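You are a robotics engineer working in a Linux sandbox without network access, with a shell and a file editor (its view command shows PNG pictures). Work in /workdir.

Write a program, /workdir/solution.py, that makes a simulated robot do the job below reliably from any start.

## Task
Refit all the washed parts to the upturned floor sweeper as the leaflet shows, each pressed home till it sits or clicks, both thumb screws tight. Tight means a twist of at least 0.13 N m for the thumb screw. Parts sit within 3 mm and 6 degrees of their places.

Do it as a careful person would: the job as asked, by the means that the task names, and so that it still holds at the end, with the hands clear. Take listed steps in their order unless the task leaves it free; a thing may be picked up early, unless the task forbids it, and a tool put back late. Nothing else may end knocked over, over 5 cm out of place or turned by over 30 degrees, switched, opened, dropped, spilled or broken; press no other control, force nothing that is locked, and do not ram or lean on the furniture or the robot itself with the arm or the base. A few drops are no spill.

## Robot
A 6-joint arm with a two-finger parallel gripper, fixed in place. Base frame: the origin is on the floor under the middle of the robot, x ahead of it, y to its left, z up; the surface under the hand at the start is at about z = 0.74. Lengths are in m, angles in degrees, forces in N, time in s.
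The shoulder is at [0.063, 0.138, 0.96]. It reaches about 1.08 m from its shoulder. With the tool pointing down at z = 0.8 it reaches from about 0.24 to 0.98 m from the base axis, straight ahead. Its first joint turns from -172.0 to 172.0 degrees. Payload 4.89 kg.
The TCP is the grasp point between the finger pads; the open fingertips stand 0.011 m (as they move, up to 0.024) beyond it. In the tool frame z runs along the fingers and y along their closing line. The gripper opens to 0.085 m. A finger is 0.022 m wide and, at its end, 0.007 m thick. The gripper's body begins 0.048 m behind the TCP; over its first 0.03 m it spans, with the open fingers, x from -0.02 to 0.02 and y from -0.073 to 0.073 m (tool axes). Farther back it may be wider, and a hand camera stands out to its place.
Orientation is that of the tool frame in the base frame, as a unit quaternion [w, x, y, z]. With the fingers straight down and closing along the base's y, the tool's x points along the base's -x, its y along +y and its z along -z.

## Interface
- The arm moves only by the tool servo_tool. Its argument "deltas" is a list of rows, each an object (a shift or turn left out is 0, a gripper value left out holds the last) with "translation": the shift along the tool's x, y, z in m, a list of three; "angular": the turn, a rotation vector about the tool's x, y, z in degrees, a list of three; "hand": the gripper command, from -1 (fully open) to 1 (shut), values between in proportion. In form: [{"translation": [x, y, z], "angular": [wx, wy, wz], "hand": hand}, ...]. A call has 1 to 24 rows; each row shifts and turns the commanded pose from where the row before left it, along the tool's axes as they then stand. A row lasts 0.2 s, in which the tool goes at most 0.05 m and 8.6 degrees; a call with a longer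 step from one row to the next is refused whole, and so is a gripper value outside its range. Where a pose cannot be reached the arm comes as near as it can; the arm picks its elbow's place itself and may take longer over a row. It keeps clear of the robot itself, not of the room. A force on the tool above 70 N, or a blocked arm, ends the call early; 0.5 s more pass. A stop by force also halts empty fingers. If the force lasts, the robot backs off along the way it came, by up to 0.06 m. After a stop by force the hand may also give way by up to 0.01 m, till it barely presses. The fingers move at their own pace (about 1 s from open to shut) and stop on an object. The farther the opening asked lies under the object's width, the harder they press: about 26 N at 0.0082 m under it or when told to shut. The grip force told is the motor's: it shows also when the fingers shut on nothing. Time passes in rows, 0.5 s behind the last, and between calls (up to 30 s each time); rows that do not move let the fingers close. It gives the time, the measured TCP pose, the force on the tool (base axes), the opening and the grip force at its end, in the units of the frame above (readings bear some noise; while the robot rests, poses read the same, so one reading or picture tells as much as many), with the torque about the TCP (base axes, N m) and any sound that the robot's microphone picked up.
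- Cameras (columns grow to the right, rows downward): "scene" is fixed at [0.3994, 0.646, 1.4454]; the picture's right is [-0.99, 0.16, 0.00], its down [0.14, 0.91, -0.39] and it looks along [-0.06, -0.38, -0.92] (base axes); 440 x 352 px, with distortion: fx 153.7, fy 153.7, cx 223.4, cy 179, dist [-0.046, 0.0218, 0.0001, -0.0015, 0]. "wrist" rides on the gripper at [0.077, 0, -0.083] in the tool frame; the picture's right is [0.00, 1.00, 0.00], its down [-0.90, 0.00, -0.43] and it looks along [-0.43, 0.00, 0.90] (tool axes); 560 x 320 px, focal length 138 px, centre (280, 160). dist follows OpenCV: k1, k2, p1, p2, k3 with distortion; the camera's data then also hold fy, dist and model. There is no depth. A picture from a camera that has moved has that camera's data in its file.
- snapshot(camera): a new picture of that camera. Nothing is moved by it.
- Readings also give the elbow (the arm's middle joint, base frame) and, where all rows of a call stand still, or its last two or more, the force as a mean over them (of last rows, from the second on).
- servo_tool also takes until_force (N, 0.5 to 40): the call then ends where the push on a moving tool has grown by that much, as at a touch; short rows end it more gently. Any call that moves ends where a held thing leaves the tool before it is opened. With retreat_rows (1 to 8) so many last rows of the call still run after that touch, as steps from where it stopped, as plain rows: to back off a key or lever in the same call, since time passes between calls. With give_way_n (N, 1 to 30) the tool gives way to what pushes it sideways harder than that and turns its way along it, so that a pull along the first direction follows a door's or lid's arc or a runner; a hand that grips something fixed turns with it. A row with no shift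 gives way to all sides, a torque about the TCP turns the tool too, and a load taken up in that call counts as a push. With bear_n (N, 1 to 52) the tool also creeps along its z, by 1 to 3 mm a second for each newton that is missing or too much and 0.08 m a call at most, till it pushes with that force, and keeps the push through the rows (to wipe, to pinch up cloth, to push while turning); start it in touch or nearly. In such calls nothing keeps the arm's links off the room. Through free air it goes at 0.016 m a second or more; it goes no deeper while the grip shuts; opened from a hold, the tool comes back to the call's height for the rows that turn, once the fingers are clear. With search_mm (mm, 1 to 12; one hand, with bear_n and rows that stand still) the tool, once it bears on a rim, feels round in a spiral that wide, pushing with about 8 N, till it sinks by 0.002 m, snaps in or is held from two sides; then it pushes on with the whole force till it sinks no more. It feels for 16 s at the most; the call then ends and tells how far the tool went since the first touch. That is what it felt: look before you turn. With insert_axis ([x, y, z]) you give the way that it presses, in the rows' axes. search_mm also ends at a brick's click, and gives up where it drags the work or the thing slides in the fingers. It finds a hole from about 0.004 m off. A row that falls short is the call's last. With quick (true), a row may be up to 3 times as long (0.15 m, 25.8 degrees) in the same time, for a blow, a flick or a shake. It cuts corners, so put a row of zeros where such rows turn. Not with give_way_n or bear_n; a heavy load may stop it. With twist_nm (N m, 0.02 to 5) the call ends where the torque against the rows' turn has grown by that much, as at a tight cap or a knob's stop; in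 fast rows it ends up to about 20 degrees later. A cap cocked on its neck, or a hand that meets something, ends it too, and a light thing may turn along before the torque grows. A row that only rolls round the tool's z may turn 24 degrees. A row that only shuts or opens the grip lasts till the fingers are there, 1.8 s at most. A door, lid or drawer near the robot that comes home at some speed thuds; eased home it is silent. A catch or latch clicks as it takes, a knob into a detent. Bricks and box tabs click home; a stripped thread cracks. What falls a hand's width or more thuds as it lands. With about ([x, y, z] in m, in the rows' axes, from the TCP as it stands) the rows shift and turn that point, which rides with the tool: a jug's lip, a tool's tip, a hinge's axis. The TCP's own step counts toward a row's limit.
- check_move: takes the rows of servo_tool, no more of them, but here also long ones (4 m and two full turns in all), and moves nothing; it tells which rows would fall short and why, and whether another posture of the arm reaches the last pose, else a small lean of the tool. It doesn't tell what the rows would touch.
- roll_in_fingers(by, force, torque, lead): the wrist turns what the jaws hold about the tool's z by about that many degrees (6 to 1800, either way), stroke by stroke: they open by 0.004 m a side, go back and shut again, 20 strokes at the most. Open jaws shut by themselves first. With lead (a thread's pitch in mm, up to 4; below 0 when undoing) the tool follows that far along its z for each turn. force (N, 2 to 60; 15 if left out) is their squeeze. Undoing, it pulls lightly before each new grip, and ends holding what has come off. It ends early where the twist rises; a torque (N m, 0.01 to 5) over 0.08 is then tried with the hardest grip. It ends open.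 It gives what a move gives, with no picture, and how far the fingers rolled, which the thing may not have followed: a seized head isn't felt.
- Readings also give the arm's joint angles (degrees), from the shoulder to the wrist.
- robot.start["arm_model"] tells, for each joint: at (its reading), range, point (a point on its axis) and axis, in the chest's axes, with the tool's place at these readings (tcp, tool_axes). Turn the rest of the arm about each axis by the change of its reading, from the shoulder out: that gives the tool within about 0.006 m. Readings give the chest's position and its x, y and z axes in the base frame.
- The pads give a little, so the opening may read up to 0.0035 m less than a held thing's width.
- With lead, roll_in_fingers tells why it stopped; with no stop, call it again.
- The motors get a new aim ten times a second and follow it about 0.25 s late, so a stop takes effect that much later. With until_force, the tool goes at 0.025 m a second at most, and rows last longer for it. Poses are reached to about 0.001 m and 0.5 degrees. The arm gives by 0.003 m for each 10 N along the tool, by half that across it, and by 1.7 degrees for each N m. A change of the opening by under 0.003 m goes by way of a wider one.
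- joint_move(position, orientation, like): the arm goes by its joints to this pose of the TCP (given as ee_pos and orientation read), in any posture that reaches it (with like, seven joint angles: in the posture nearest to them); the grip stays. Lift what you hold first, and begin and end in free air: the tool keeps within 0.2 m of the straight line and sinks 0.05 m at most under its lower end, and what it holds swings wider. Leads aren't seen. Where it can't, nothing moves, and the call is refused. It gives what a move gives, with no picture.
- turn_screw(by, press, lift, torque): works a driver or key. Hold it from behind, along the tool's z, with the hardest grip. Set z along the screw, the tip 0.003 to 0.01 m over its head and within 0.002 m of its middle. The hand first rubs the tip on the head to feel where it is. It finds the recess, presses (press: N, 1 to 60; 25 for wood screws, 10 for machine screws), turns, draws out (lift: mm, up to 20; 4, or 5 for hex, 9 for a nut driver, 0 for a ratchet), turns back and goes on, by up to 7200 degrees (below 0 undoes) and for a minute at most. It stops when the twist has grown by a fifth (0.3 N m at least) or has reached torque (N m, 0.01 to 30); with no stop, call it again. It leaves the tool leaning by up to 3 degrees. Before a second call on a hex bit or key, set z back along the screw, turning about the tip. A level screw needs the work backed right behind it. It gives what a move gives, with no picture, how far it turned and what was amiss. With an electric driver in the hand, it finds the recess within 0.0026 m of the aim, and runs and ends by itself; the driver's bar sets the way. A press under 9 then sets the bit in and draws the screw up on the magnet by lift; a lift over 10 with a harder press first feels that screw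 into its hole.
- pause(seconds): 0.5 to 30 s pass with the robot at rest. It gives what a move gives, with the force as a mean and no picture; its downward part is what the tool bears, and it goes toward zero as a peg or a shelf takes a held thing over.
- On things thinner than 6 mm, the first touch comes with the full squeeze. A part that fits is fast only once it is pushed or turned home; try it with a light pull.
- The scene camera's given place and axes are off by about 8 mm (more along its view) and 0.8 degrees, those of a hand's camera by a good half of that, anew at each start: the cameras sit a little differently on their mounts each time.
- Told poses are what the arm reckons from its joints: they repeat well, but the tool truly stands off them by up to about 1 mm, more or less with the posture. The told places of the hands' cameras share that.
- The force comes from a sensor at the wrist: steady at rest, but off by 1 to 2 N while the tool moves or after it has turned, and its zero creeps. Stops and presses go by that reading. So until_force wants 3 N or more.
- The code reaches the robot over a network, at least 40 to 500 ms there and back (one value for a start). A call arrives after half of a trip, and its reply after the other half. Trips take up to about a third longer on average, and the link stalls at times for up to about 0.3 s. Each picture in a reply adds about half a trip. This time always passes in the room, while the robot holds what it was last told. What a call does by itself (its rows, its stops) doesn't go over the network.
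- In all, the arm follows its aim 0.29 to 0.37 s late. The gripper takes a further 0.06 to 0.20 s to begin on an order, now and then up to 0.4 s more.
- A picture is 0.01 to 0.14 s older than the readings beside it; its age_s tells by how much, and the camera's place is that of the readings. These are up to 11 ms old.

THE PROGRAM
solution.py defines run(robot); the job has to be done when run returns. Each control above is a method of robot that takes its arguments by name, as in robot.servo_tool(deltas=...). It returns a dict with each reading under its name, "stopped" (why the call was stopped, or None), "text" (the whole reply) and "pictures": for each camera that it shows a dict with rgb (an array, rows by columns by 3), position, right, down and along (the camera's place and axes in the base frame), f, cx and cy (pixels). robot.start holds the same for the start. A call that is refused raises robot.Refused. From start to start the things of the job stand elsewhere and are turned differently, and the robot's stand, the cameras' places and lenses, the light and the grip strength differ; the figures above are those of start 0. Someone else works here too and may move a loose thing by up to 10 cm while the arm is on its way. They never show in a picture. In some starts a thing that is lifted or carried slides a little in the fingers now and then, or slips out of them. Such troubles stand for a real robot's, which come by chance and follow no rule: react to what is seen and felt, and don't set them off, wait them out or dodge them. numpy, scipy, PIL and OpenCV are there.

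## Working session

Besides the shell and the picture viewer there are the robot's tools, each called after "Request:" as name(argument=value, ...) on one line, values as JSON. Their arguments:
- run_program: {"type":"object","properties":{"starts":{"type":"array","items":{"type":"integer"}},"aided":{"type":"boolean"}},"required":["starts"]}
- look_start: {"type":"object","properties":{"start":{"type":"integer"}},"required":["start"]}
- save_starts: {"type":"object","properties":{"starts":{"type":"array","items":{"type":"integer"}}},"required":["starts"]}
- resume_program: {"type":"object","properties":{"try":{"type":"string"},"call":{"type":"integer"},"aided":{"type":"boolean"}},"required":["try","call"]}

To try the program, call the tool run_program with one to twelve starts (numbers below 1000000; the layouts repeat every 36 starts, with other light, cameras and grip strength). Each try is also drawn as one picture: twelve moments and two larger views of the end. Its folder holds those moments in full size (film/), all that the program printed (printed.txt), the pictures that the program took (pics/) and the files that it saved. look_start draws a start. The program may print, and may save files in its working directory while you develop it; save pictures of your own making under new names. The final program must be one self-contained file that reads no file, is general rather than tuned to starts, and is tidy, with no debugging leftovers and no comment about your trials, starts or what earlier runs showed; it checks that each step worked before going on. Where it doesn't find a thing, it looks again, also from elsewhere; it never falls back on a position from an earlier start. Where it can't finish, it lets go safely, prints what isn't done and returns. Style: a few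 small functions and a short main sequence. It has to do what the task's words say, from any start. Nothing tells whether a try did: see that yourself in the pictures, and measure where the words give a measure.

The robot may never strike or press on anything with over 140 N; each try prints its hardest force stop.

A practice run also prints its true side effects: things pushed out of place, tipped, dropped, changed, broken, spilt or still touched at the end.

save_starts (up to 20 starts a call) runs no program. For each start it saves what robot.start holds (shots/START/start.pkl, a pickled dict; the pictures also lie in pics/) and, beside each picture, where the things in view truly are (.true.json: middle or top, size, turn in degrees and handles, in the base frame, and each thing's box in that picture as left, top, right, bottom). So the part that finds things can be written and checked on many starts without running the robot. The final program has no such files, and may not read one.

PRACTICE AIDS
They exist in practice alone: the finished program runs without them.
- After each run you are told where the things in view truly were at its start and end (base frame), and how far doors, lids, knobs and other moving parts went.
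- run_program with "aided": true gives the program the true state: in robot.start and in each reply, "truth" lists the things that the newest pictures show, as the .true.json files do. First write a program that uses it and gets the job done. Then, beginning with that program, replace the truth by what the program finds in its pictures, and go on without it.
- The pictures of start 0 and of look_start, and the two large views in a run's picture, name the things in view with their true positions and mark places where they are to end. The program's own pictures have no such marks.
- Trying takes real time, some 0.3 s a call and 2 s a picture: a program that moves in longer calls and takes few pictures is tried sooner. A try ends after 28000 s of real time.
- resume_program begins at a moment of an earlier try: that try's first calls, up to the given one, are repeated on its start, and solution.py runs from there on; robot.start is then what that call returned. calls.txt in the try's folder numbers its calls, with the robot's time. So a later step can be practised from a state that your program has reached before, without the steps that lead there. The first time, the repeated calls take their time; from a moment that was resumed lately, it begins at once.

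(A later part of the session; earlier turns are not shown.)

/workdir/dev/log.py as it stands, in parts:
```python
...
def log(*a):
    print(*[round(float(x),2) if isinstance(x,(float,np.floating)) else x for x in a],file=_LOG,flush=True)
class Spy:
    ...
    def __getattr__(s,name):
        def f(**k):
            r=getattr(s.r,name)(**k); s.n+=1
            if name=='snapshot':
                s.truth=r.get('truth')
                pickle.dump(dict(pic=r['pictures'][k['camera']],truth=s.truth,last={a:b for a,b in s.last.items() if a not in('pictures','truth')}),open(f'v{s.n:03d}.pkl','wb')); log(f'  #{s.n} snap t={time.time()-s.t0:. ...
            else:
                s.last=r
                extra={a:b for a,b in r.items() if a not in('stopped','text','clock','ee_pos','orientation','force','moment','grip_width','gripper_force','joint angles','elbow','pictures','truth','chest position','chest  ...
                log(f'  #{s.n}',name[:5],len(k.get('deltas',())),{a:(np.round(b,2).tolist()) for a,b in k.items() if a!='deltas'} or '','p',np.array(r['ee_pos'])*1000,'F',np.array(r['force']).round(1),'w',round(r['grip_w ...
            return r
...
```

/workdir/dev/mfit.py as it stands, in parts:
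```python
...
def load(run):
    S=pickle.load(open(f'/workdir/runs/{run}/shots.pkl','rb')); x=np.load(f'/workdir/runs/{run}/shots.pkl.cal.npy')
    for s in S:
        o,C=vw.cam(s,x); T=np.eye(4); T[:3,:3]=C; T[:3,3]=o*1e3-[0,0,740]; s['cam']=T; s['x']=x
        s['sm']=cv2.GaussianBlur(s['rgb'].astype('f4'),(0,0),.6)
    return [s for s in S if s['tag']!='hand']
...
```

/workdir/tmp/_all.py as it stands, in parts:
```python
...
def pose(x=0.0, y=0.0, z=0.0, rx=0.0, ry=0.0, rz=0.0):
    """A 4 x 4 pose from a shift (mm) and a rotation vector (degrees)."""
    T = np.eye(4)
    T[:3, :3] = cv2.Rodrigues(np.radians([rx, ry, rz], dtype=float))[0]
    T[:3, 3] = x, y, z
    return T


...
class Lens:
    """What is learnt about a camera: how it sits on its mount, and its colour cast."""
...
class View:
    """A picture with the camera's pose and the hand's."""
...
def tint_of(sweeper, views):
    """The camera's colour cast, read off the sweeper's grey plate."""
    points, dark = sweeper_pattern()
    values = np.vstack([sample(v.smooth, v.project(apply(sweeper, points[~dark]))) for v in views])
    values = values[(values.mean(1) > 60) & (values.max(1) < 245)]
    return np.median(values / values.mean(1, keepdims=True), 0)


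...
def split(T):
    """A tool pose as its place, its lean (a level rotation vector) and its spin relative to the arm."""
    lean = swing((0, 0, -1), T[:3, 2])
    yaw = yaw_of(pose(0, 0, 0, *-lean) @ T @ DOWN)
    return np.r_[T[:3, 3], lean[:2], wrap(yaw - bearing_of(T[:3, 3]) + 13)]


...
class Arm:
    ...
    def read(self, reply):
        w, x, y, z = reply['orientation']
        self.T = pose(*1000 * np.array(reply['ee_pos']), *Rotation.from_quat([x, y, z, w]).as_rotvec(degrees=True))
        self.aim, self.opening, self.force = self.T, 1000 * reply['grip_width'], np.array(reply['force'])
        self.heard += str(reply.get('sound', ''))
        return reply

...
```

```bash
cd /workdir; sed -n '1,140p' runs/010_start0/log.txt | grep -v 'snap' | cut -c1-260
```

```text
  #1 servo 10  p [ 398.2  449.  1000.3] F [0.7 1.  0.6] w 85.1 g 0.1  
  #3 servo 7  p [377.8 430.  950.3] F [-1.2  2.3  2.7] w 85.1 g 0.0  
  #5 servo 24  p [404.9 431.2 890. ] F [ 1.6 -0.5  0.7] w 85.1 g 0.0  
  #7 servo 22  p [413.3 478.  849.5] F [-0.4  1.2  1.9] w 85.1 g 0.0  
  #9 servo 21  p [371.4 458.  889.8] F [-0.3  1.8  0. ] w 85.1 g 0.0  
  #11 servo 12  p [399.3 444.6 854.9] F [0.3 0.8 0.6] w 85.1 g 0.1  
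sweeper 0.87 [395.86 451.99 802.06  -0.04   0.05 -45.3 ] [-2.94  1.65 -7.43 -0.22 -0.1   0.68]
  #13 servo 15  p [ 73.1 661.9 949.4] F [0.6 1.2 0.6] w 85.1 g 0.1  
  #15 servo 7  p [212.8 857.6 950. ] F [-0.4  1.4  0.9] w 85.1 g 0.1  
  #17 servo 24  p [312.7 828.5 950.6] F [0.7 0.6 0.3] w 85.1 g 0.1  
  #18 servo 4  p [324.8 824.6 950.5] F [0.9 0.3 0.6] w 85.1 g 0.0  
  #20 servo 5  p [188.8 721.4 950.5] F [1.2 0.2 1.2] w 85.1 g 0.0  
  #22 servo 18  p [654.1 171.5 949.4] F [ 1.4 -0.3  0.9] w 85.1 g 0.0  
  #24 servo 7  p [823.8 342.4 949. ] F [1.3 0.1 0.9] w 85.1 g 0.1  
  #26 servo 24  p [811.2 449.6 949.3] F [-0.2  1.1  0.1] w 85.1 g 0.1  
  #27 servo 4  p [810.1 462.3 949.8] F [0.3 1.5 0.4] w 85.1 g 0.1  
  #29 servo 6  p [692.4 294.8 950.1] F [-0.2  1.7  0.7] w 85.1 g 0.0  
found battery 1.63 [211.56 678.07 740.    -0.     0.    -6.12]
found wiper 1.42 [ 694.83  274.41  740.      0.     -0.   -145.6 ]
found wheel 1.4 [812.11 420.47 740.     0.    -0.    78.2 ]
found cover 1.39 [-25.08 747.07 740.    -0.    -0.    59.09]
found lid 1.38 [685.97  54.47 740.     0.     0.    87.37]
found bearing 1.34 [ 105.98  483.15  740.      0.     -0.   -163.58]
found guard 1.28 [513.25 138.68 740.     0.01  -0.   -39.99]
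found wheel 1.25 [ 632.52  370.32  740.     -0.     -0.   -104.14]
found bearing 1.25 [322.18 693.51 740.    -0.    -0.   104.26]
found caster 1.22 [ 260.08  594.98  740.     -0.      0.   -100.66]
found cup 1.12 [552.35 271.07 740.     0.    -0.   165.2 ]
found roller 1.05 [133.12 602.32 762.19   7.49  -1.58 -43.95]
found brush 1.0 [210.21 861.12 740.    -0.     0.    53.83]
found filter 0.95 [808.46 178.49 740.    -0.     0.   145.81]
found brush 0.85 [747.1  220.4  740.     0.     0.     3.37]
found filter 0.83 [ 357.62  765.14  740.      0.     -0.   -112.36]
found tray 1.06 [133.94 602.57 740.     0.     0.   -44.63]
found screw 1.41 [169.9  757.39 739.09  -0.17  -0.38 174.12]
found screw 1.4 [174.93 482.65 739.44   0.31  -0.52  54.  ]
missing []
===== bearing [-79.5, 15, -36]
grip bearing -34.28 [  3.5  -0.   42.2   0.   -0.  180. ] [18.  -1.5]
  #31 servo 18  p [103.  482.6 836.1] F [0.3 0.  1. ] w 85.1 g 0.0  
close 1.75 [-1.47  1.14 -0.   -0.    0.    0.04]
   TRUTH rel [-0.42 -0.42 14.  ] yaw 0.54 tilt 0 foot -62.0
  #33 servo 2  p [104.7 481.9 802. ] F [0.9 0.6 0.9] w 37.6 g 0.0  
  #34 servo 2 {'until_force': 6} p [104.8 481.9 782.3] F [-0.2  0.  -0.1] w 37.6 g 0.1  
  #35 servo 2  p [104.8 481.9 782.3] F [-0.1  0.1 -0.2] w 27.9 g 25.9  {'mean force': [0.1, 0.0, -0.02]}
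in hand vs plan [ 0.55  0.35 -0.1   0.11 -0.02  0.03]
  #36 servo 5  p [104.5 481.9 811.9] F [ 0.2 -0.2 -0.5] w 27.9 g 25.5  
  #37 servo 22  p [352.6 516.8 834. ] F [-0.7  0.9 -0.7] w 27.9 g 26.3  
in hand 0.62 [ 0.44  0.16  0.23 -0.07 -2.87 -0.04]
   TRUTH rel [ 0.03 -0.11 14.26] yaw 0.25 tilt 0 foot -10.0
body 0.87 [-0.17 -0.43  0.26  0.07 -0.04 -0.03]
end 3.0
  #39 servo 2  p [351.5 518.2 830.1] F [-0.8  0.3 -0.5] w 27.9 g 25.7  
off [-0.72  0.28 21.37 -0.13  0.01  0.08]
  #40 servo 2 {'until_force': 6} p [351.4 518.2 814.6] F [-0.2  1.2  1.1] w 27.9 g 26.6 stopped in row 2: the force on the tool changed by as much as was asked; the commanded pose now lies on the row's line, as far along as the tool got {'stopped in row 2': "t
off [-0.95  0.13  5.88 -0.23  0.22  0.18]
  #41 servo 2  p [351.6 518.4 814.6] F [1.4 1.5 0. ] w 32.8 g 0.1  {'mean force': [0.92, 1.3, 0.0]}
  #42 servo 3  p [351.1 517.9 859.8] F [-0.6  0.3 -0.1] w 32.8 g 0.1  
   TRUTH rel [-0.2   0.01 19.65] yaw 0.33 tilt 0 foot -30.0
  #44 servo 2  p [351.3 517.6 853.9] F [-0.2  0.2  0.7] w 14.1 g 0.1  
  #45 servo 3 {'until_force': 5} p [351.6 518.1 824.4] F [-0.2  0.4  1.2] w 14.1 g 0.1 stopped in row 2: the force on the tool changed by as much as was asked; the commanded pose now lies on the row's line, as far along as the tool got {'stopped in row 2': "th
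touch 5.7
  #46 servo 2 {'until_force': 25} p [351.7 518.3 824.5] F [ 0.6 -0.4  1.9] w 14.1 g 0.0 stopped in row 1: the force on the tool changed by as much as was asked; the commanded pose now lies on the row's line, as far along as the tool got {'stopped in row 1': "t
press 5.8
  #47 servo 2  p [351.1 517.9 852.9] F [ 0.8  0.7 -1.1] w 14.1 g 0.0  
  #48 servo 2  p [351.1 517.9 852.8] F [ 0.8  1.  -1. ] w 85.1 g 0.0  {'mean force': [0.67, 0.83, -0.99]}
   TRUTH rel [-0.2   0.01 19.65] yaw 0.33 tilt 0 foot -30.0
===== bearing [79.5, 15, -36]
grip bearing -34.28 [-3.5  0.  42.2  0.  -0.   0. ] [18.  -1.5]
  #50 servo 10  p [323.  689.8 836.4] F [0.6 0.2 0.3] w 85.1 g 0.0  
close 1.25 [ 0.48 -1.16 -0.    0.   -0.   -0.71]
   TRUTH rel [ 0.76  0.01 14.  ] yaw 1.45 tilt 0 foot -62.0
  #52 servo 2  p [324.2 690.8 801.9] F [ 0.3  0.1 -0.5] w 38.5 g 0.1  
  #53 servo 2 {'until_force': 6} p [323.6 691.1 781.5] F [ 0.3 -0.2  0.5] w 38.5 g 0.1  
  #54 servo 2  p [323.6 691.1 781.7] F [0.1 0.3 0.7] w 27.9 g 25.9  {'mean force': [0.29, 0.02, 0.48]}
in hand vs plan [-0.21 -0.35  0.51 -0.02 -0.16  0.15]
  #55 servo 5  p [323.4 690.7 812.2] F [ 0.2 -0.4 -0.5] w 27.9 g 25.6  
  #56 servo 24  p [461.3 409.2 899.9] F [ 1.3 -1.   0.5] w 27.9 g 25.7  
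  #57 servo 3  p [460.5 409.5 834.4] F [ 1.4 -1.4  0.9] w 27.9 g 25.4  
in hand 0.29 [-1.69 -0.05 -0.19  0.02 -2.09 -0.  ]
   TRUTH rel [-1.38 -0.68 13.52] yaw 0.03 tilt 0 foot -10.0
body 0.84 [-0.07  0.41  0.25  0.05  0.01 -0.03]
end 3.0
  #59 servo 2  p [459.6 410.2 828.8] F [ 2.  -1.7  1. ] w 27.9 g 25.7  
off [-0.44  0.41 20.47 -0.08  0.08 -0.21]
  #60 servo 2 {'until_force': 6} p [460.3 409.  814.3] F [0.1 0.2 0.8] w 27.9 g 25.8 stopped in row 2: the force on the tool changed by as much as was asked; the commanded pose now lies on the row's line, as far along as the tool got {'stopped in row 2': "the 
off [ 1.    0.14  5.98 -0.02 -0.02  0.25]
  #61 servo 2  p [460.5 409.3 814.3] F [ 0.1  1.6 -0.4] w 32.8 g 0.1  {'mean force': [-0.04, 1.09, -0.14]}
  #62 servo 3  p [459.9 409.1 859. ] F [-1.2  0.  -0.9] w 33.2 g 0.1  
   TRUTH rel [-0.92 -0.02 19.74] yaw 0.32 tilt 0 foot -30.0
  #64 servo 2  p [459.9 409.  854.1] F [-0.8  0.2 -1. ] w 14.1 g 0.0  
  #65 servo 3 {'until_force': 5} p [460.5 409.4 824. ] F [0.2 0.3 2. ] w 14.1 g 0.0 stopped in row 2: the force on the tool changed by as much as was asked; the commanded pose now lies on the row's line, as far along as the tool got {'stopped in row 2': "the f
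touch 5.39
  #66 servo 2 {'until_force': 25} p [460.5 409.5 824. ] F [-0.3 -0.1  1.3] w 14.1 g 0.4 stopped in row 1: the force on the tool changed by as much as was asked; the commanded pose now lies on the row's line, as far along as the tool got {'stopped in row 1': "t
press 5.39
  #67 servo 2  p [459.4 409.  853.1] F [-0.2 -0.4 -1. ] w 14.1 g 0.0  
  #68 servo 2  p [459.8 408.9 853.1] F [-0.1 -0.6 -0.2] w 85.1 g 0.0  {'mean force': [-0.56, -0.26, -0.63]}
   TRUTH rel [-0.92 -0.02 19.74] yaw 0.32 tilt 0 foot -30.0
===== roller [0, 15, -18]
grip roller 166.22 [  0.    -0.    18.26   0.    -0.   180.  ] [-3.57 -4.5 ]
  #70 servo 24  p [194.6 566.3 900.8] F [-0.7  1.2 -0.9] w 85.1 g 0.0  
  #71 servo 8  p [133.8 602.2 835.5] F [-1.5  1.  -0.4] w 85.1 g 0.1  
close 1.35 [ 0.69  2.67 -3.81  0.13 -1.39 -1.71]
   TRUTH rel [-0.39 -1.58  3.64] yaw 1.65 tilt 0 foot -57.0
  #73 servo 2  p [135.7 604.1 796.7] F [-0.8  1.7 -0.7] w 37.6 g 0.2  
  #74 servo 2 {'until_force': 6} p [135.5 604.1 782.8] F [-0.6 -1.2  0.7] w 37.6 g 0.2 stopped in row 2: the force on the tool changed by as much as was asked; the commanded pose now lies on the row's line, as far along as the tool got {'stopped in row 2': "th
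  #75 servo 2  p [135.6 604.2 783.3] F [-0.7 -0.5  1.1] w 34.1 g 26.0  {'mean force': [0.06, -0.8, 1.24]}
in hand vs plan [-0.   -0.46 -6.67 -0.02  0.23 -0.11]
  #76 servo 5  p [135.4 604.6 812.2] F [-0.2 -0.4 -0.5] w 34.1 g 26.4  
  #77 servo 24  p [365.3 483.8 899.9] F [ 1.2 -1.  -0.8] w 34.1 g 26.1  
  #78 servo 7  p [406.3 461.8 825.1] F [ 0.8 -1.5  0.2] w 34.1 g 26.3  
in hand 0.42 [ 0.06 -0.2  -1.74 -0.   -0.08 -0.4 ]
   TRUTH rel [ 0.34 -0.11 -4.58] yaw 0.63 tilt 10 foot -18.0
body 0.84 [ 0.06  0.19  0.   -0.06  0.01 -0.02]
end 10.0
  #80 servo 2  p [406.4 462.3 818.1] F [ 0.9 -2.3  0.3] w 34.1 g 25.9  
```

View /workdir/runs/010_start0/film.png

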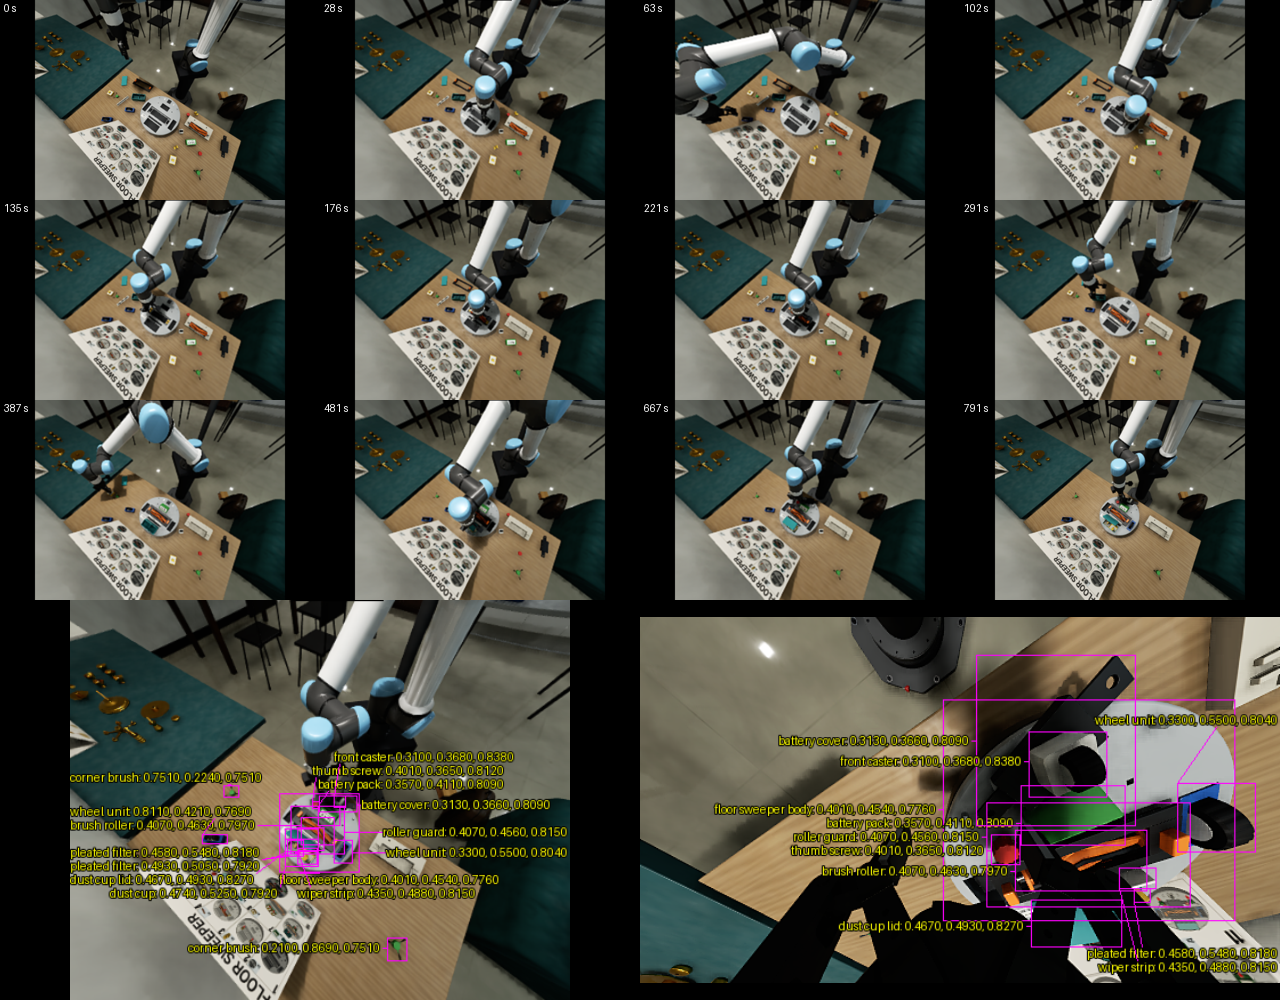

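```bash
cd /workdir; cat > lg <<'E'
#!/bin/bash
# compact log
sed -E "s/\{'stopped in row [0-9]+': \"[^\"]*\"(, )?/{/; s/stopped in row ([0-9]+): the force on the tool changed by as much as was asked; the commanded pose now lies on the row's line, as far along as the tool got/STOP\1/; s/'mean force': \[[^]]*\]//; s/\{\}//; s/  +/ /g; s/\[ /[/g; s/ \]/]/g; s/'//g" $1/log.txt
E
chmod +x lg; ./lg runs/010_start0 | sed -n '141,$p' | grep -E "=====|until|bear_n|TRUTH|off|in hand 0|touch|TROUBLE|roll|sound|heard|end |close|stopped" | grep -v "until_force: 25" | head -130 | cut -c1-330; grep snap runs/010_start0/log.txt | sed -n '1~8p'
```

```text
off [-0.12 0.24 17.53 -0.04 0.2 0.18]
 #81 servo 2 {until_force: 6} p [406.6 463.2 810.7] F [0.6 0.7 0.7] w 34.1 g 25.6 
off [0.44 -0.51 10.13 0.05 -0.01 -0.18]
 TRUTH rel [0.63 -0.16 43.95] yaw 0.32 tilt 9 foot 6.0
 #86 servo 3 {until_force: 5} p [406.6 463.1 825.4] F [-0.3 0.6 1.] w 34.1 g 25.5 STOP2 
touch 1.0
 TRUTH rel [2.06 -4.39 12.95] yaw -3.68 tilt 30 foot -35.0
===== guard [0, 15, -8]
close 1.24 [1.42 -1.13 -0. 0. -0. 0.02]
 TRUTH rel [-0.41 1.09 13.] yaw -0.03 tilt 0 foot -62.0
 #94 servo 2 {until_force: 6} p [513.2 137.1 760.2] F [0.1 -0.9 -0.2] w 82.1 g 0.1 
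in hand 0.22 [-0.29 -0.04 1.2 -0.03 0.23 -0.06]
 TRUTH rel [-0.24 -0.06 14.57] yaw 0.23 tilt 0 foot 8.0
end 1.5
off [0.64 -0.24 11.64 0.02 0.05 -0.12]
 #100 servo 2 {until_force: 6} p [407.5 462.2 822.7] F [0.8 -0.5 0.9] w 71.9 g 25.9 STOP2 
off [0.54 0.06 6.94 -0.13 0.11 -0.12]
 #101 servo 2 {bear_n: 15, search_mm: 3} p [405.3 463.4 822.3] F [-0.1 -1.8 5.8] w 71.9 g 26.1 {, the tool went since the first touch: [-0.0021, 0.0012, -0.0002]}
the tool went since the first touch: [-0.
off [-1.87 -0.87 6.54 -0.64 0.15 -0.48]
 TRUTH rel [-1.41 1.06 18.9] yaw -0.38 tilt 7 foot -8.0
 #106 servo 2 {until_force: 5} p [464.5 404.3 850.6] F [0.4 0. 0.7] w 0.0 g 21.0 STOP1 
touch 6.19
 #110 servo 2 {until_force: 5} p [349.8 521. 849.7] F [-0.9 0.6 3.2] w 0.0 g 21.1 STOP1 
touch 5.22
 TRUTH rel [-1.43 2.48 18.91] yaw -1.38 tilt 7 foot -8.0
===== wiper [0, 62, -9]
close 1.41 [-0.72 -0.01 -0. -0. 0. 0.49]
 TRUTH rel [0.25 -0.38 13.] yaw 0.11 tilt 0 foot -62.0
 #118 servo 2 {until_force: 6} p [695.5 274.8 778.1] F [0. 0.6 -0.2] w 13.6 g 0.1 
in hand 0.47 [-0.21 -0.12 1. 0.06 -1.19 -0.21]
 TRUTH rel [1.28 0.1 14.77] yaw 0.22 tilt 0 foot 9.0
end 0.0
off [0. -0.07 12.46 0.24 -0.18 -0.13]
 #124 servo 2 {until_force: 6} p [441. 495.2 840.6] F [0.4 0.1 -0.2] w 4.0 g 22.2 STOP1 
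off [-0.14 0.21 8.36 0.24 -0.18 -0.13]
 #125 servo 2 {bear_n: 15, search_mm: 3} p [438.9 493.3 839.8] F [1.9 -0.5 7.] w 4.0 g 22.6 {, the tool went since the first touch: [-0.0025, -0.0022, -0.0001]}
the tool went since the first touch: [-0.00
off [-0.19 2.81 7.56 -0.1 0.04 -1.01]
 TRUTH rel [0.78 2.92 22.01] yaw -1.45 tilt 0 foot 0.0
 #130 servo 2 {until_force: 5} p [440.2 495.6 851.8] F [0.7 0.4 1.] w 0.0 g 20.9 STOP1 
touch 8.46
 TRUTH rel [0.78 2.92 22.01] yaw -1.45 tilt 0 foot 0.0
===== cup [0, 101, -32]
close 0.97 [-1.63 0.88 0. 0. 0. -0.34]
 #138 servo 2 {until_force: 6} p [553.4 270. 794.] F [0.5 0.4 0.2] w 60.1 g 0.0 
in hand 0.51 [-0.69 -0.37 0.54 0.06 -0.06 -0.53]
end 0.0
off [-0.12 1. 35.44 -0.09 0.04 0.03]
 #144 servo 2 {until_force: 6} p [467.8 522.6 856.2] F [0.4 0.7 1.2] w 49.9 g 25.4 STOP1 
off [-0.3 0.95 31.84 0.02 0.08 0.03]
 #145 servo 2 {bear_n: 15, search_mm: 3} p [465.9 523.9 855.9] F [0.9 -2.1 8.9] w 49.9 g 25.0 {, the tool went since the first touch: [-0.0022, 0.0013, -0.0001]}
the tool went since the first touch: [-0.0022
off [2.05 1.45 31.54 0.06 -0.02 0.03]
 #150 servo 2 {until_force: 5} p [466.8 522.2 858.1] F [-2.2 -2.4 2.4] w 5.9 g 24.5 STOP1 
touch 33.82
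===== battery [0, -63, -25]
close 1.72 [0.85 0.27 -0. -0. -0. 0.04]
 TRUTH rel [-0.52 0.71 18.] yaw 0.08 tilt 0 foot -62.0
 #158 servo 2 {until_force: 6} p [212.3 678.5 787.7] F [0.2 0.1 0.2] w 47.3 g 0.0 
in hand 0.83 [-1.03 -0.45 0.92 -0.02 -0.27 -0.29]
 TRUTH rel [-1.77 0.17 18.86] yaw -0.12 tilt 0 foot 8.0
end 0.0
off [0.31 0.26 27.79 -0.18 -0.04 0.02]
 #164 servo 2 {until_force: 6} p [351.3 408. 850.1] F [0. 0.1 -1.5] w 36.7 g 25.6 STOP1 
off [0.45 0.26 24.09 -0.18 -0.04 0.02]
 #165 servo 2 {bear_n: 15, search_mm: 3} p [349.7 406.3 849.9] F [1.4 -1. 6.4] w 36.7 g 25.8 {, the tool went since the first touch: [-0.0017, -0.0019, 0.0]}
the tool went since the first touch: [-0.0
off [0.73 -2. 23.9 -0.09 -0.25 -0.19]
 TRUTH rel [-0.12 9.89 31.75] yaw 0.78 tilt 49 foot -19.0
 #170 servo 2 {until_force: 5} p [350.1 406.4 852.] F [0. 0. 0.5] w 0.0 g 20.1 STOP1 
touch 13.39
 TRUTH rel [-0.12 9.89 31.75] yaw 0.78 tilt 48 foot -19.0
===== filter [-26.5, 101, -29]
close 1.03 [-0.14 -1.11 -0. -0. 0. -0.69]
 TRUTH rel [1.37 0.14 17.] yaw 0.88 tilt 0 foot -62.0
 #178 servo 2 {until_force: 6} p [809.2 179.6 787.5] F [1. 1. 0.] w 21.6 g 0.1 
in hand 0.72 [0.98 -0.36 -3.73 0.25 2.9 -0.14]
 TRUTH rel [0.31 0.19 17.3] yaw 0.04 tilt 6 foot 38.0
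end 3.0
 #183 servo 2 p [452.3 542.7 886.7] F [-0.1 -2.5 8.1] w 12.1 g 26.0 stopped in row 2: the force on the tool passed its limit at 83 N (the readings are from after the stop); the commanded pose is now the measured one {stops so far: 1, the hardest at 83 N, stopped in row 2: the force on the tool passed its limit at 83 N (the readi
off [-1.4 5.47 69.94 2.12 0.58 0.48]
 #184 servo 3 {until_force: 6} p [452. 543.1 887.4] F [1.7 -0.1 1.9] w 12.1 g 25.5 STOP1 {stops so far: 1, the hardest at 83 N, stopped in row 1: "the force on the tool changed by as much as was asked; the commanded pose now lies on the rows line, as far along as the tool got"}
off [-1.01 5.36 70.64 2.05 0.73 0.37]
 #185 servo 2 {bear_n: 15, search_mm: 3} p [452.9 540.1 857.2] F [0.9 0.5 1.3] w 12.1 g 25.3 stopped in row 2: it sank and bears again, or is held from two sides; the commanded pose is now the measured one {, the tool went since the first touch: [0.0007, -0.0026, -0.03], heard: snap, stops so far: 1, the hardest at 83 N, stopped
the tool went since the first touch: [0.0007
off [-3.44 7.68 40.48 3.22 0.25 0.49]
 TRUTH rel [1.33 -10.57 42.86] yaw 0.68 tilt 52 foot -21.0
 #190 servo 3 {until_force: 5} p [454. 545.8 861.5] F [-1.1 0. 1.6] w 0.0 g 20.2 STOP1 {stops so far: 1, the hardest at 83 N, stopped in row 1: "the force on the tool changed by as much as was asked; the commanded pose now lies on the rows line, as far along as the tool got"}
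touch 29.0
 TRUTH rel [1.33 -10.57 42.86] yaw 0.68 tilt 51 foot -21.0
===== filter [26.5, 101, -29]
close 1.04 [-0.2 1.36 0. 0. -0. -2.87]
 TRUTH rel [0.23 -0.95 17.] yaw 0.22 tilt 0 foot -62.0
 #198 servo 2 {until_force: 6} p [358.5 765.1 787.9] F [0.4 0. -0.8] w 22.0 g 0.0 {stops so far: 1, the hardest at 83 N}
in hand 0.72 [0.73 -0.23 0.06 0.14 -2.15 -0.01]
 TRUTH rel [-0.13 -0.09 17.41] yaw 0.33 tilt 0 foot 19.0
end 3.5
off [0.13 0.58 43.9 0.12 0.19 0.18]
 #204 servo 2 {until_force: 6} p [493.8 511.6 861.4] F [0.3 0.6 1.] w 12.1 g 25.6 STOP1 {stops so far: 1, the hardest at 83 N, stopped in row 1: "the force on the tool changed by as much as was asked; the commanded pose now lies on the rows line, as far along as the tool got"}
off [0.18 0.56 40.8 0.18 0.04 0.18]
 #205 servo 2 {bear_n: 15, search_mm: 3} p [494.9 513.1 821.9] F [0.2 1.3 2.] w 12.1 g 26.2 stopped in row 2: it sank and bears again, or is held from two sides; the commanded pose is now the measured one {, the tool went since the first touch: [0.001, 0.0014, -0.0392], stops so far: 1, the hardest at 83 N, stopped in row 2: it 
the tool went since the first touch: [0.001
off [-0.13 3.87 1.29 1.93 0.06 -0.44]
 TRUTH rel [-0.1 3.72 18.78] yaw -0.39 tilt 0 foot -28.0
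 #210 servo 3 {until_force: 5} p [493.1 511. 832.8] F [0. -0.4 0.8] w 0.0 g 20.5 STOP2 {stops so far: 1, the hardest at 83 N, stopped in row 2: "the force on the tool changed by as much as was asked; the commanded pose now lies on the rows line, as far along as the tool got"}
touch 0.23
 TRUTH rel [-0.1 3.72 18.78] yaw -0.39 tilt 0 foot -28.0
===== lid [0, 101, 7]
close 1.49 [4.35 -0.19 -0. 0. -0. -1.13]
 #218 servo 2 {until_force: 6} p [686.2 58.9 766.7] F [0.5 0.4 0.] w 60.1 g 0.0 {stops so far: 1, the hardest at 83 N}
 #221 servo 18 p [469.1 523.2 858.1] F [0.1 -6.7 24.3] w 49.9 g 26.9 {heard: pop, stops so far: 1, the hardest at 83 N}
in hand 0.6 [-1.64 -0.17 -3.75 0. 7.94 -0.23]
end 0.0
 #223 servo 3 p [467.3 526.4 841.] F [4.4 -5.9 26.1] w 49.9 g 24.4 {heard: snap, stops so far: 1, the hardest at 83 N}
off [-1.55 -0.62 9.48 0.04 0.46 -0.21]
 #224 servo 2 {until_force: 6} p [467.8 527.6 840.6] F [1.2 -1. 3.1] w 49.5 g 24.3 STOP2 {stops so far: 1, the hardest at 83 N, stopped in row 2: "the force on the tool changed by as much as was asked; the commanded pose now lies on the rows line, as far along as the tool got"}
off [-1.03 -1.96 9.08 -0.33 0.43 -0.29]
 #225 servo 2 {bear_n: 15, search_mm: 3} p [468.9 529. 840.8] F [1.1 -1.7 2.7] w 49.5 g 24.0 stopped in row 2: it sank and bears again, or is held from two sides; the commanded pose is now the measured one {, the tool went since the first touch: [0.0012, 0.0013, 0.0002], stops so far: 1, the hardest at 83 N, stopped in row 2: it
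the tool went since the first touch: [0.0012,
off [-0.79 -3.72 9.28 -0.33 0.43 -0.29]
 #230 servo 2 {until_force: 5} p [468.2 524.2 877.6] F [-0.2 -0.4 1.] w 0.0 g 18.6 STOP1 {stops so far: 1, the hardest at 83 N, stopped in row 1: "the force on the tool changed by as much as was asked; the commanded pose now lies on the rows line, as far along as the tool got"}
touch 31.47
===== cover [0, -63, 0]
close 1.59 [-0.93 0.22 -0. 0. 0. -0.21]
 TRUTH rel [0.4 0.54 7.] yaw 0.12 tilt 0 foot -62.0
 #238 servo 2 {until_force: 6} p [-25.4 746.1 765.3] F [0.1 0.3 0.3] w 55.2 g 0.0 {stops so far: 1, the hardest at 83 N}
in hand 0.15 [-1.86 -0.04 -2.39 -0.01 2.44 -0.03]
 TRUTH rel [-1.18 -0.32 5.69] yaw 0.61 tilt 9 foot 15.0
end 0.0
  #2 snap t=9
  #19 snap t=28
  #43 snap t=62
  #84 snap t=97
  #128 snap t=152
  #168 snap t=211
  #202 snap t=240
  #236 snap t=271
  #275 snap t=328
  #313 snap t=469
```

```bash
cd /workdir; python3 - <<'E'
s=open('dev/log.py').read()
s=s.replace("not a.startswith('joints allow')","not a.startswith(('joints allow','stop','mean force'))").replace("r['stopped'] or ''","(r['stopped'] or '').split('; the commanded')[0].replace('stopped in row ','STOP').replace(': the force on the tool changed by as much as was asked','')")
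open('dev/log.py','w').write(s)
E
grep -A12 -E "#(125|165) " runs/010_start0/log.txt | cut -c1-400 | head -16;  ./lg runs/010_start0 | sed -n '/===== cover/,$p' | sed -E 's/\{?,? ?stops so far.*//' | grep -E "=====|bear_n|TRUTH|off|in hand 0|touch|TROUBLE|roll|heard|end |close|grip " | cut -c1-400
```

```text
  #125 servo 2 {'bear_n': 15, 'search_mm': 3} p [438.9 493.3 839.8] F [ 1.9 -0.5  7. ] w 4.0 g 22.6  {'mean force': [0.55, 0.48, 8.17], 'the tool went since the first touch': [-0.0025, -0.0022, -0.0001]}
clock: 276.4
ee_pos: [0.4389, 0.4933, 0.8398]
orientation: [-0.009, 0.397, 0.918, 0.005]
force: [1.9, -0.5, 7.0]
mean force: [0.55, 0.48, 8.17]
moment: [-0.02, 0.02, 0.04]
grip_width: 0.004
gripper_force: 22.6
joint angles: [39.6, 28.8, 0.0, 100.9, 129.8, 88.8, 86.3]
elbow: [0.2141, 0.1361, 1.332]
joints allow a turn about the tool's z of: [90.0, -260.0]
the tool went since the first touch: [-0.00
--
  #165 servo 2 {'bear_n': 15, 'search_mm': 3} p [349.7 406.3 849.9] F [ 1.4 -1.   6.4] w 36.7 g 25.8  {'mean force': [-0.4, -0.01, 5.86], 'the tool went since the first touch': [-0.0017, -0.0019, 0.0]}
clock: 367.1
===== cover [0, -63, 0]
grip cover -51.35 [-0. 0. 25.73 0. -0. 0.] [3.5 2.88]
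close 1.59 [-0.93 0.22 -0. 0. 0. -0.21]
 TRUTH rel [0.4 0.54 7.] yaw 0.12 tilt 0 foot -62.0
in hand 0.15 [-1.86 -0.04 -2.39 -0.01 2.44 -0.03]
 TRUTH rel [-1.18 -0.32 5.69] yaw 0.61 tilt 9 foot 15.0
end 0.0
off [1.01 4.9 20.25 1.2 -0.6 -0.28]
off [0.66 4.97 15.84 1. -0.44 -0.18]
 #245 servo 2 {bear_n: 15, search_mm: 3} p [350.7 408.8 840.7] F [-2.7 -3.2 9.2] w 45.1 g 24.9 {, the tool went since the first touch: [-0.0014, -0.004, 0.0001]
the tool went since the first touch: [-0.
off [2.4 1.53 15.24 1.04 -0.44 -1.93]
 TRUTH rel [2.68 -4.01 18.76] yaw -0.29 tilt 35 foot 0.0
touch 18.61
 TRUTH rel [2.68 -4.01 18.76] yaw -0.29 tilt 35 foot 0.0
===== screw [-64, -63, -16]
grip screw -87.5 [-0. -0. 45.47 0. -0. 75.] [3.29 0.86]
close 1.56 [0.46 -1.73 -0.56 -0.2 -0.18 1.59]
 TRUTH rel [0.45 -0.39 17.11] yaw 77.42 tilt 0 foot -62.0
in hand 0.45 [0.07 0.01 0.06 0. 0.21 -0.]
 TRUTH rel [-0.36 0.38 17.13] yaw 77.26 tilt 0 foot 13.0
end 0.0
off [-0.02 0.3 23.54 -0.12 0.04 -0.06]
off [0.91 0.5 14.84 -0.12 0.04 -0.06]
 TRUTH rel [-9.87 7.85 30.85] yaw 84.69 tilt 64 foot -4.0
 #270 roll_ 0 {by: 1800, force: 20, torque: 0.18, lead: 1.0} p [309.1 453.9 858.2] F [0.3 0.4 1.3] w 0.0 g 20.6 the jaws are shut, and hold nothing 
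fingers rolled: 0.0
 TRUTH rel [-7.75 7.13 29.86] yaw 78.69 tilt 64 foot -7.0
===== screw [64, -63, -16]
grip screw -88.42 [0. -0. 45.47 0. -0. 180.] [20. 0.89]
close 1.48 [-0.29 0.17 -0.5 -0. -0.02 -0.]
 TRUTH rel [0.23 -0.87 17.4] yaw 6.88 tilt 0 foot -62.0
in hand 0.57 [-0.7 -0.02 0.26 0. 0.26 -0.]
 TRUTH rel [0.57 -0.32 18.12] yaw 6.39 tilt 0 foot 13.0
end 0.0
off [0.22 0.19 21.94 -0.03 -0.35 0.03]
off [0.63 -0.29 10.53 -0.09 -0.5 0.03]
 #284 servo 2 p [401.5 364.2 846.3] F [0.6 0.7 0.2] w 29.7 g 0.1 {, heard: thud, thud
 TRUTH rel [1.22 -0.62 28.26] yaw 8.03 tilt 0 foot -4.0
 #288 roll_ 0 {by: 1800, force: 20, torque: 0.18, lead: 1.0} p [401.3 365.1 845.4] F [1.1 -2. 0.6] w 34.8 g 0.0 
fingers rolled: 970.0
 TRUTH rel [1.22 -0.62 26.26] yaw -61.97 tilt 0 foot -6.0
===== caster [0, -122, -14]
grip caster -66.96 [-0. -0. 38.54 0. -0. 90.] [2.96 0.5]
close 1.58 [-0.86 1.55 -0. 0. -0. -0.45]
in hand 0.41 [0.31 -0.24 0.25 0.09 -0.35 -0.1]
end 0.0
off [-0.35 0.65 21.18 0.38 0.13 0.41]
off [-0.25 0.44 15.78 -0.05 0.3 0.2]
 #302 servo 2 {bear_n: 15, search_mm: 3} p [310.8 368.8 840.5] F [-1.8 -0.5 6.8] w 29.9 g 26.0 {, the tool went since the first touch: [-0.0022, 0.0015, 0.0]
the tool went since the first touch: [-0.0
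off [-2.54 -0.5 13.58 -0.03 0.05 0.45]
touch 28.81
===== wheel [-118, 15, -26]
grip wheel 75.22 [-0. -0. 42.45 0. -0. 90.] [18.5 -7.]
close 1.54 [1.14 0.68 -0. -0. 0. -0.64]
 TRUTH rel [-0.94 -0.15 29.] yaw 0.78 tilt 0 foot -62.0
in hand 0.56 [-0.92 -0.32 1.7 -0.09 1. -0.41]
 TRUTH rel [-0.35 -0.93 30.23] yaw -0.22 tilt 0 foot 7.0
end 10.0
off [0.39 0.07 28.25 0.26 -0.21 -0.04]
off [0.39 0.07 25.35 0.26 -0.21 -0.04]
 #322 servo 2 {bear_n: 15, search_mm: 3} p [329. 550.6 826.9] F [1.1 -1. 3.2] w 31.2 g 25.6 stopped in row 2: it sank and bears again, or is held from two sides; the commanded pose is now the measured one {, the tool went since the first touch: [0.0021, 0.003, -0.0181]
the tool went since the first touch: [0.0
off [1.12 4.29 6.9 0.8 -1.92 -0.31]
 TRUTH rel [1.12 3.44 29.07] yaw -0.38 tilt 0 foot -27.0
 #327 servo 2 {until_force: 5} p [328. 548.5 857.1] F [0.5 0.4 0.8] w 0.0 g 18.3 STOP2 {heard: snap
touch -1.18
 TRUTH rel [0.42 2.72 28.07] yaw -0.38 tilt 0 foot -28.0
===== wheel [118, 15, -26]
grip wheel 91.66 [-0. -3.44 43.52 7.85 7.85 -89.75] [17.93 -6.43]
TROUBLE no way round the leaflet
===== brush [-84, -106.5, 0]
grip brush -58.03 [-0. 0. 29.07 -0. -0. -60.] [4.5 4.5]
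close 1.17 [1.07 -1.11 -0. 0. 0. -0.49]
 TRUTH rel [-6.05 3.95 11.] yaw 60.12 tilt 0 foot -62.0
TROUBLE slipped
===== brush [84, -106.5, 0]
grip brush -58.03 [-0. 0. 29.07 -0. -0. -60.] [4.5 4.5]
close 1.28 [3.56 -0.83 -0. 0. 0. 2.66]
 TRUTH rel [-5.49 3.84 11.] yaw 60.47 tilt 0 foot -62.0
TROUBLE slipped
```

```bash
cd /workdir; ./lg runs/010_start0 | sed -E 's/\{?,? ?stops so far.*//' | sed -n '/#280 /,/#292 /p;/===== brush/,$p' | cut -c1-200 | head -42;  grep "^body" runs/010_start0/log.txt; sed -n '284,291p' runs/010_start0/calls.txt | cut -c1-200; tail -5 runs/010_start0/printed.txt
```

```text
 #280 servo 15 p [396.7 361.8 859.6] F [0.5 -0.2 3.3] w 23.5 g 26.0 
 #281 snap t=333
in hand 0.57 [-0.7 -0.02 0.26 0. 0.26 -0.]
 TRUTH rel [0.57 -0.32 18.12] yaw 6.39 tilt 0 foot 13.0
body 0.6 [-2.66 -4.8 -0.34 0.02 0.01 -0.74]
end 0.0
 #282 servo 2 p [400.8 364.1 853.4] F [-0.1 -0.6 0.3] w 23.5 g 26.5 
off [0.22 0.19 21.94 -0.03 -0.35 0.03]
 #283 servo 2 {until_force: 6} p [400.9 364.6 842.] F [2.7 2.3 -9.] w 23.5 g 26.3 STOP1 
off [0.63 -0.29 10.53 -0.09 -0.5 0.03]
 #284 servo 2 p [401.5 364.2 846.3] F [0.6 0.7 0.2] w 29.7 g 0.1 {, heard: thud, thud
 #285 servo 3 p [400.7 364.1 890.6] F [0.8 -0.2 -0.4] w 29.7 g 0.2 
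 #286 snap t=337
 TRUTH rel [1.22 -0.62 28.26] yaw 8.03 tilt 0 foot -4.0
 #287 servo 3 {until_force: 5} p [401. 364.1 846.] F [-0.5 0.3 1.4] w 29.7 g 0.0 
 #288 roll_ 0 {by: 1800, force: 20, torque: 0.18, lead: 1.0} p [401.3 365.1 845.4] F [1.1 -2. 0.6] w 34.8 g 0.0 
clock: 667.1
ee_pos: [0.4013, 0.3651, 0.8454]
orientation: [0.0, 0.847, 0.531, -0.003]
force: [1.1, -2.0, 0.6]
mean force: [1.41, -1.53, 0.5]
moment: [-0.01, -0.08, 0.06]
grip_width: 0.0348
gripper_force: 0.0
joint angles: [31.4, 15.1, 0.0, 120.9, 135.7, 90.0, 147.3]
elbow: [0.1509, 0.0639, 1.37]
chest position: [-0.0001, -0.0001, 0.9602]
chest axes: [[1.0, 0.0, 0.0], [0.0, 1.0, 0.0], [0.0, 0.0, 1.0]]

fingers rolled: 970.0
strokes: 6
 #289 servo 3 p [400.5 365.3 890.4] F [0.6 -0.2 -0.8] w 35.2 g 0.0 
 #290 servo 2 p [400.5 365.3 890.5] F [0.3 -0.5 -1.1] w 85.1 g 0.1 
 #291 snap t=399
 TRUTH rel [1.22 -0.62 26.26] yaw -61.97 tilt 0 foot -6.0
===== caster [0, -122, -14]
grip caster -66.96 [-0. -0. 38.54 0. -0. 90.] [2.96 0.5]
 #292 servo 20 p [260. 595. 833.4] F [-0.7 1.2 0.3] w 85.1 g 0.1 
===== brush [-84, -106.5, 0]
grip brush -58.03 [-0. 0. 29.07 -0. -0. -60.] [4.5 4.5]
 #333 servo 19 p [748.2 221.7 824.5] F [1.2 -1. -0.1] w 85.1 g 0.0 
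 #334 snap t=509
body 0.87 [-0.17 -0.43  0.26  0.07 -0.04 -0.03]
body 0.84 [-0.07  0.41  0.25  0.05  0.01 -0.03]
body 0.84 [ 0.06  0.19  0.   -0.06  0.01 -0.02]
body 0.21 [ 0.71  0.28  0.05 -0.    0.   -0.32]
body 0.22 [-0.57 -0.4  -0.02 -0.01 -0.   -0.26]
body 0.19 [-0.84 -0.34 -0.04 -0.   -0.   -0.36]
body 0.27 [ 0.39 -0.52  0.14  0.01  0.02 -0.49]
body 0.42 [-1.08 -6.47  0.17 -0.01  0.   -0.39]
body 0.4 [-0.03  8.67  0.27  0.   -0.   -0.32]
body 0.12 [ 0.43 -1.25 -0.19 -0.03  0.01 -0.45]
body 0.29 [-0.81 -0.76  0.12  0.01  0.01 -0.41]
body 0.25 [ 3.39 -1.48 -0.01 -0.   -0.01  0.61]
body 0.6 [-2.66 -4.8  -0.34  0.02  0.01 -0.74]
body 0.29 [ 1.99  3.02 -0.03  0.01  0.   -0.5 ]
body 0.46 [ 1.57  4.44 -0.17  0.04  0.01 -0.32]
284 598.2 s servo_tool
285 599.5 s servo_tool
286 599.6 s snapshot
287 602.5 s servo_tool
288 667.1 s roll_in_fingers
289 668.5 s servo_tool
290 670.5 s servo_tool
291 670.6 s snapshot
```

```bash
cd /workdir; cat >> dev/lib.py <<'E'
import re
def runview(run,n,lens):
    d=pickle.load(open(f'{run}/v{n:03d}.pkl','rb')); r=d['last']; w,x,y,z=r['orientation']
    T=pose(*1000*np.array(r['ee_pos']),*Rotation.from_quat([x,y,z,w]).as_rotvec(degrees=True))
    v=View(d['pic'],lens,T,r['grip_width']*1000); v.truth=d['truth']; v.n=n; return v
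def runcal(run):
    l=[l for l in open(run+'/log.txt') if l.startswith('sweeper')][-1]
    a=[np.array(x.split(),float) for x in re.findall(r'\[([^]]*)\]',l)]
    L=Lens(); L.mount=pose(*a[1]); B=pose(*a[0]); L.tint=a[2] if len(a)>2 else tint_of(B,[runview(run,n,L) for n in (2,6,8,10,12)]); return L,B
def mosaic(ims,n,out='/workdir/tmp/a.png'):
    ims=list(ims)+[np.zeros_like(ims[0])]*(-len(ims)%n)
    cv2.imwrite(out,np.vstack([np.hstack(ims[i:i+n]) for i in range(0,len(ims),n)]))
def crop(v,c=(280,160),w=110,h=80,k=3,gamma=.7,pts=()):
    im=(255*(v.rgb/255.)**gamma).astype('u1')[...,::-1]
    M=np.array([[k,0,(w-c[0])*k],[0,k,(h-c[1])*k]],float)
    im=cv2.warpAffine(im,M,(int(2*w*k),int(2*h*k)),flags=cv2.INTER_CUBIC)
    for P,col in pts:
        for q in P@M[:,:2].T+M[:,2]:
            if 0<=q[0]<im.shape[1]-1 and 0<=q[1]<im.shape[0]-1: im[int(q[1]+.5),int(q[0]+.5)]=col
    cv2.putText(im,str(getattr(v,'n','')),(3,14),0,.5,(0,255,255)); return im
E
cat > show <<'E'
#!/bin/bash
# show run n n n ...  (full frames)
cd /workdir; ./py - "$@" <<'P'
from dev.lib import *
L=Lens(); mosaic([crop(runview(sys.argv[1],int(n),L),w=280,h=160,k=1 if len(sys.argv)>4 else 1.5) for n in sys.argv[2:]],3 if len(sys.argv)>4 else len(sys.argv)-2)
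P
E
chmod +x show; ./show runs/010_start0 38 79 98 122 142 162 202 281 319;  ./lg runs/010_start0 | sed -E 's/\{?,? ?stops so far.*//' | tail -24 | grep servo
```

```text
 #335 servo 2 p [748.7 220. 789.] F [1.2 -1.1 0.3] w 31.7 g 0.1 
 #336 servo 2 {until_force: 6} p [749.5 220.5 776.4] F [-0.2 0.6 1.1] w 31.7 g 0.1 STOP2 
 #337 servo 2 p [750.1 220.6 779.9] F [-1.2 -1. 8.1] w 0.0 g 15.3 
 #338 servo 5 p [750.1 220.5 785.] F [0. 0.1 -1.] w 0.0 g 20.5 stopped in row 4: the held thing left the tool; the commanded pose is now the measured one 
 #339 servo 18 p [260. 436.8 847.9] F [-0.4 0.5 0.3] w 0.0 g 21.1 
 #340 servo 2 p [260. 436.8 847.9] F [-1.2 0.6 0.3] w 85.1 g 0.1 
 #341 servo 17 p [748.2 218.5 823.7] F [-0.6 -0.4 -0.2] w 85.1 g 0.0 
 #343 servo 2 p [751.7 218. 789.6] F [-0.5 0.1 -0.4] w 31.7 g 0.0 
 #344 servo 2 {until_force: 6} p [752.5 219.2 776.8] F [0.3 -0.3 1.1] w 31.7 g 0.3 STOP2 
 #345 servo 2 p [752.4 219.1 779.8] F [-2.4 -1.6 7.2] w 0.0 g 16.1 
 #346 servo 5 p [752.1 219.1 785.1] F [0.2 0.2 -0.8] w 0.0 g 20.9 stopped in row 4: the held thing left the tool; the commanded pose is now the measured one 
 #347 servo 16 p [379.1 317.3 848.1] F [-0.1 0.8 -0.1] w 0.0 g 21.4 
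 #348 servo 2 p [379. 317.3 848.2] F [0.1 1.2 -0.3] w 84.7 g 0.0 
```

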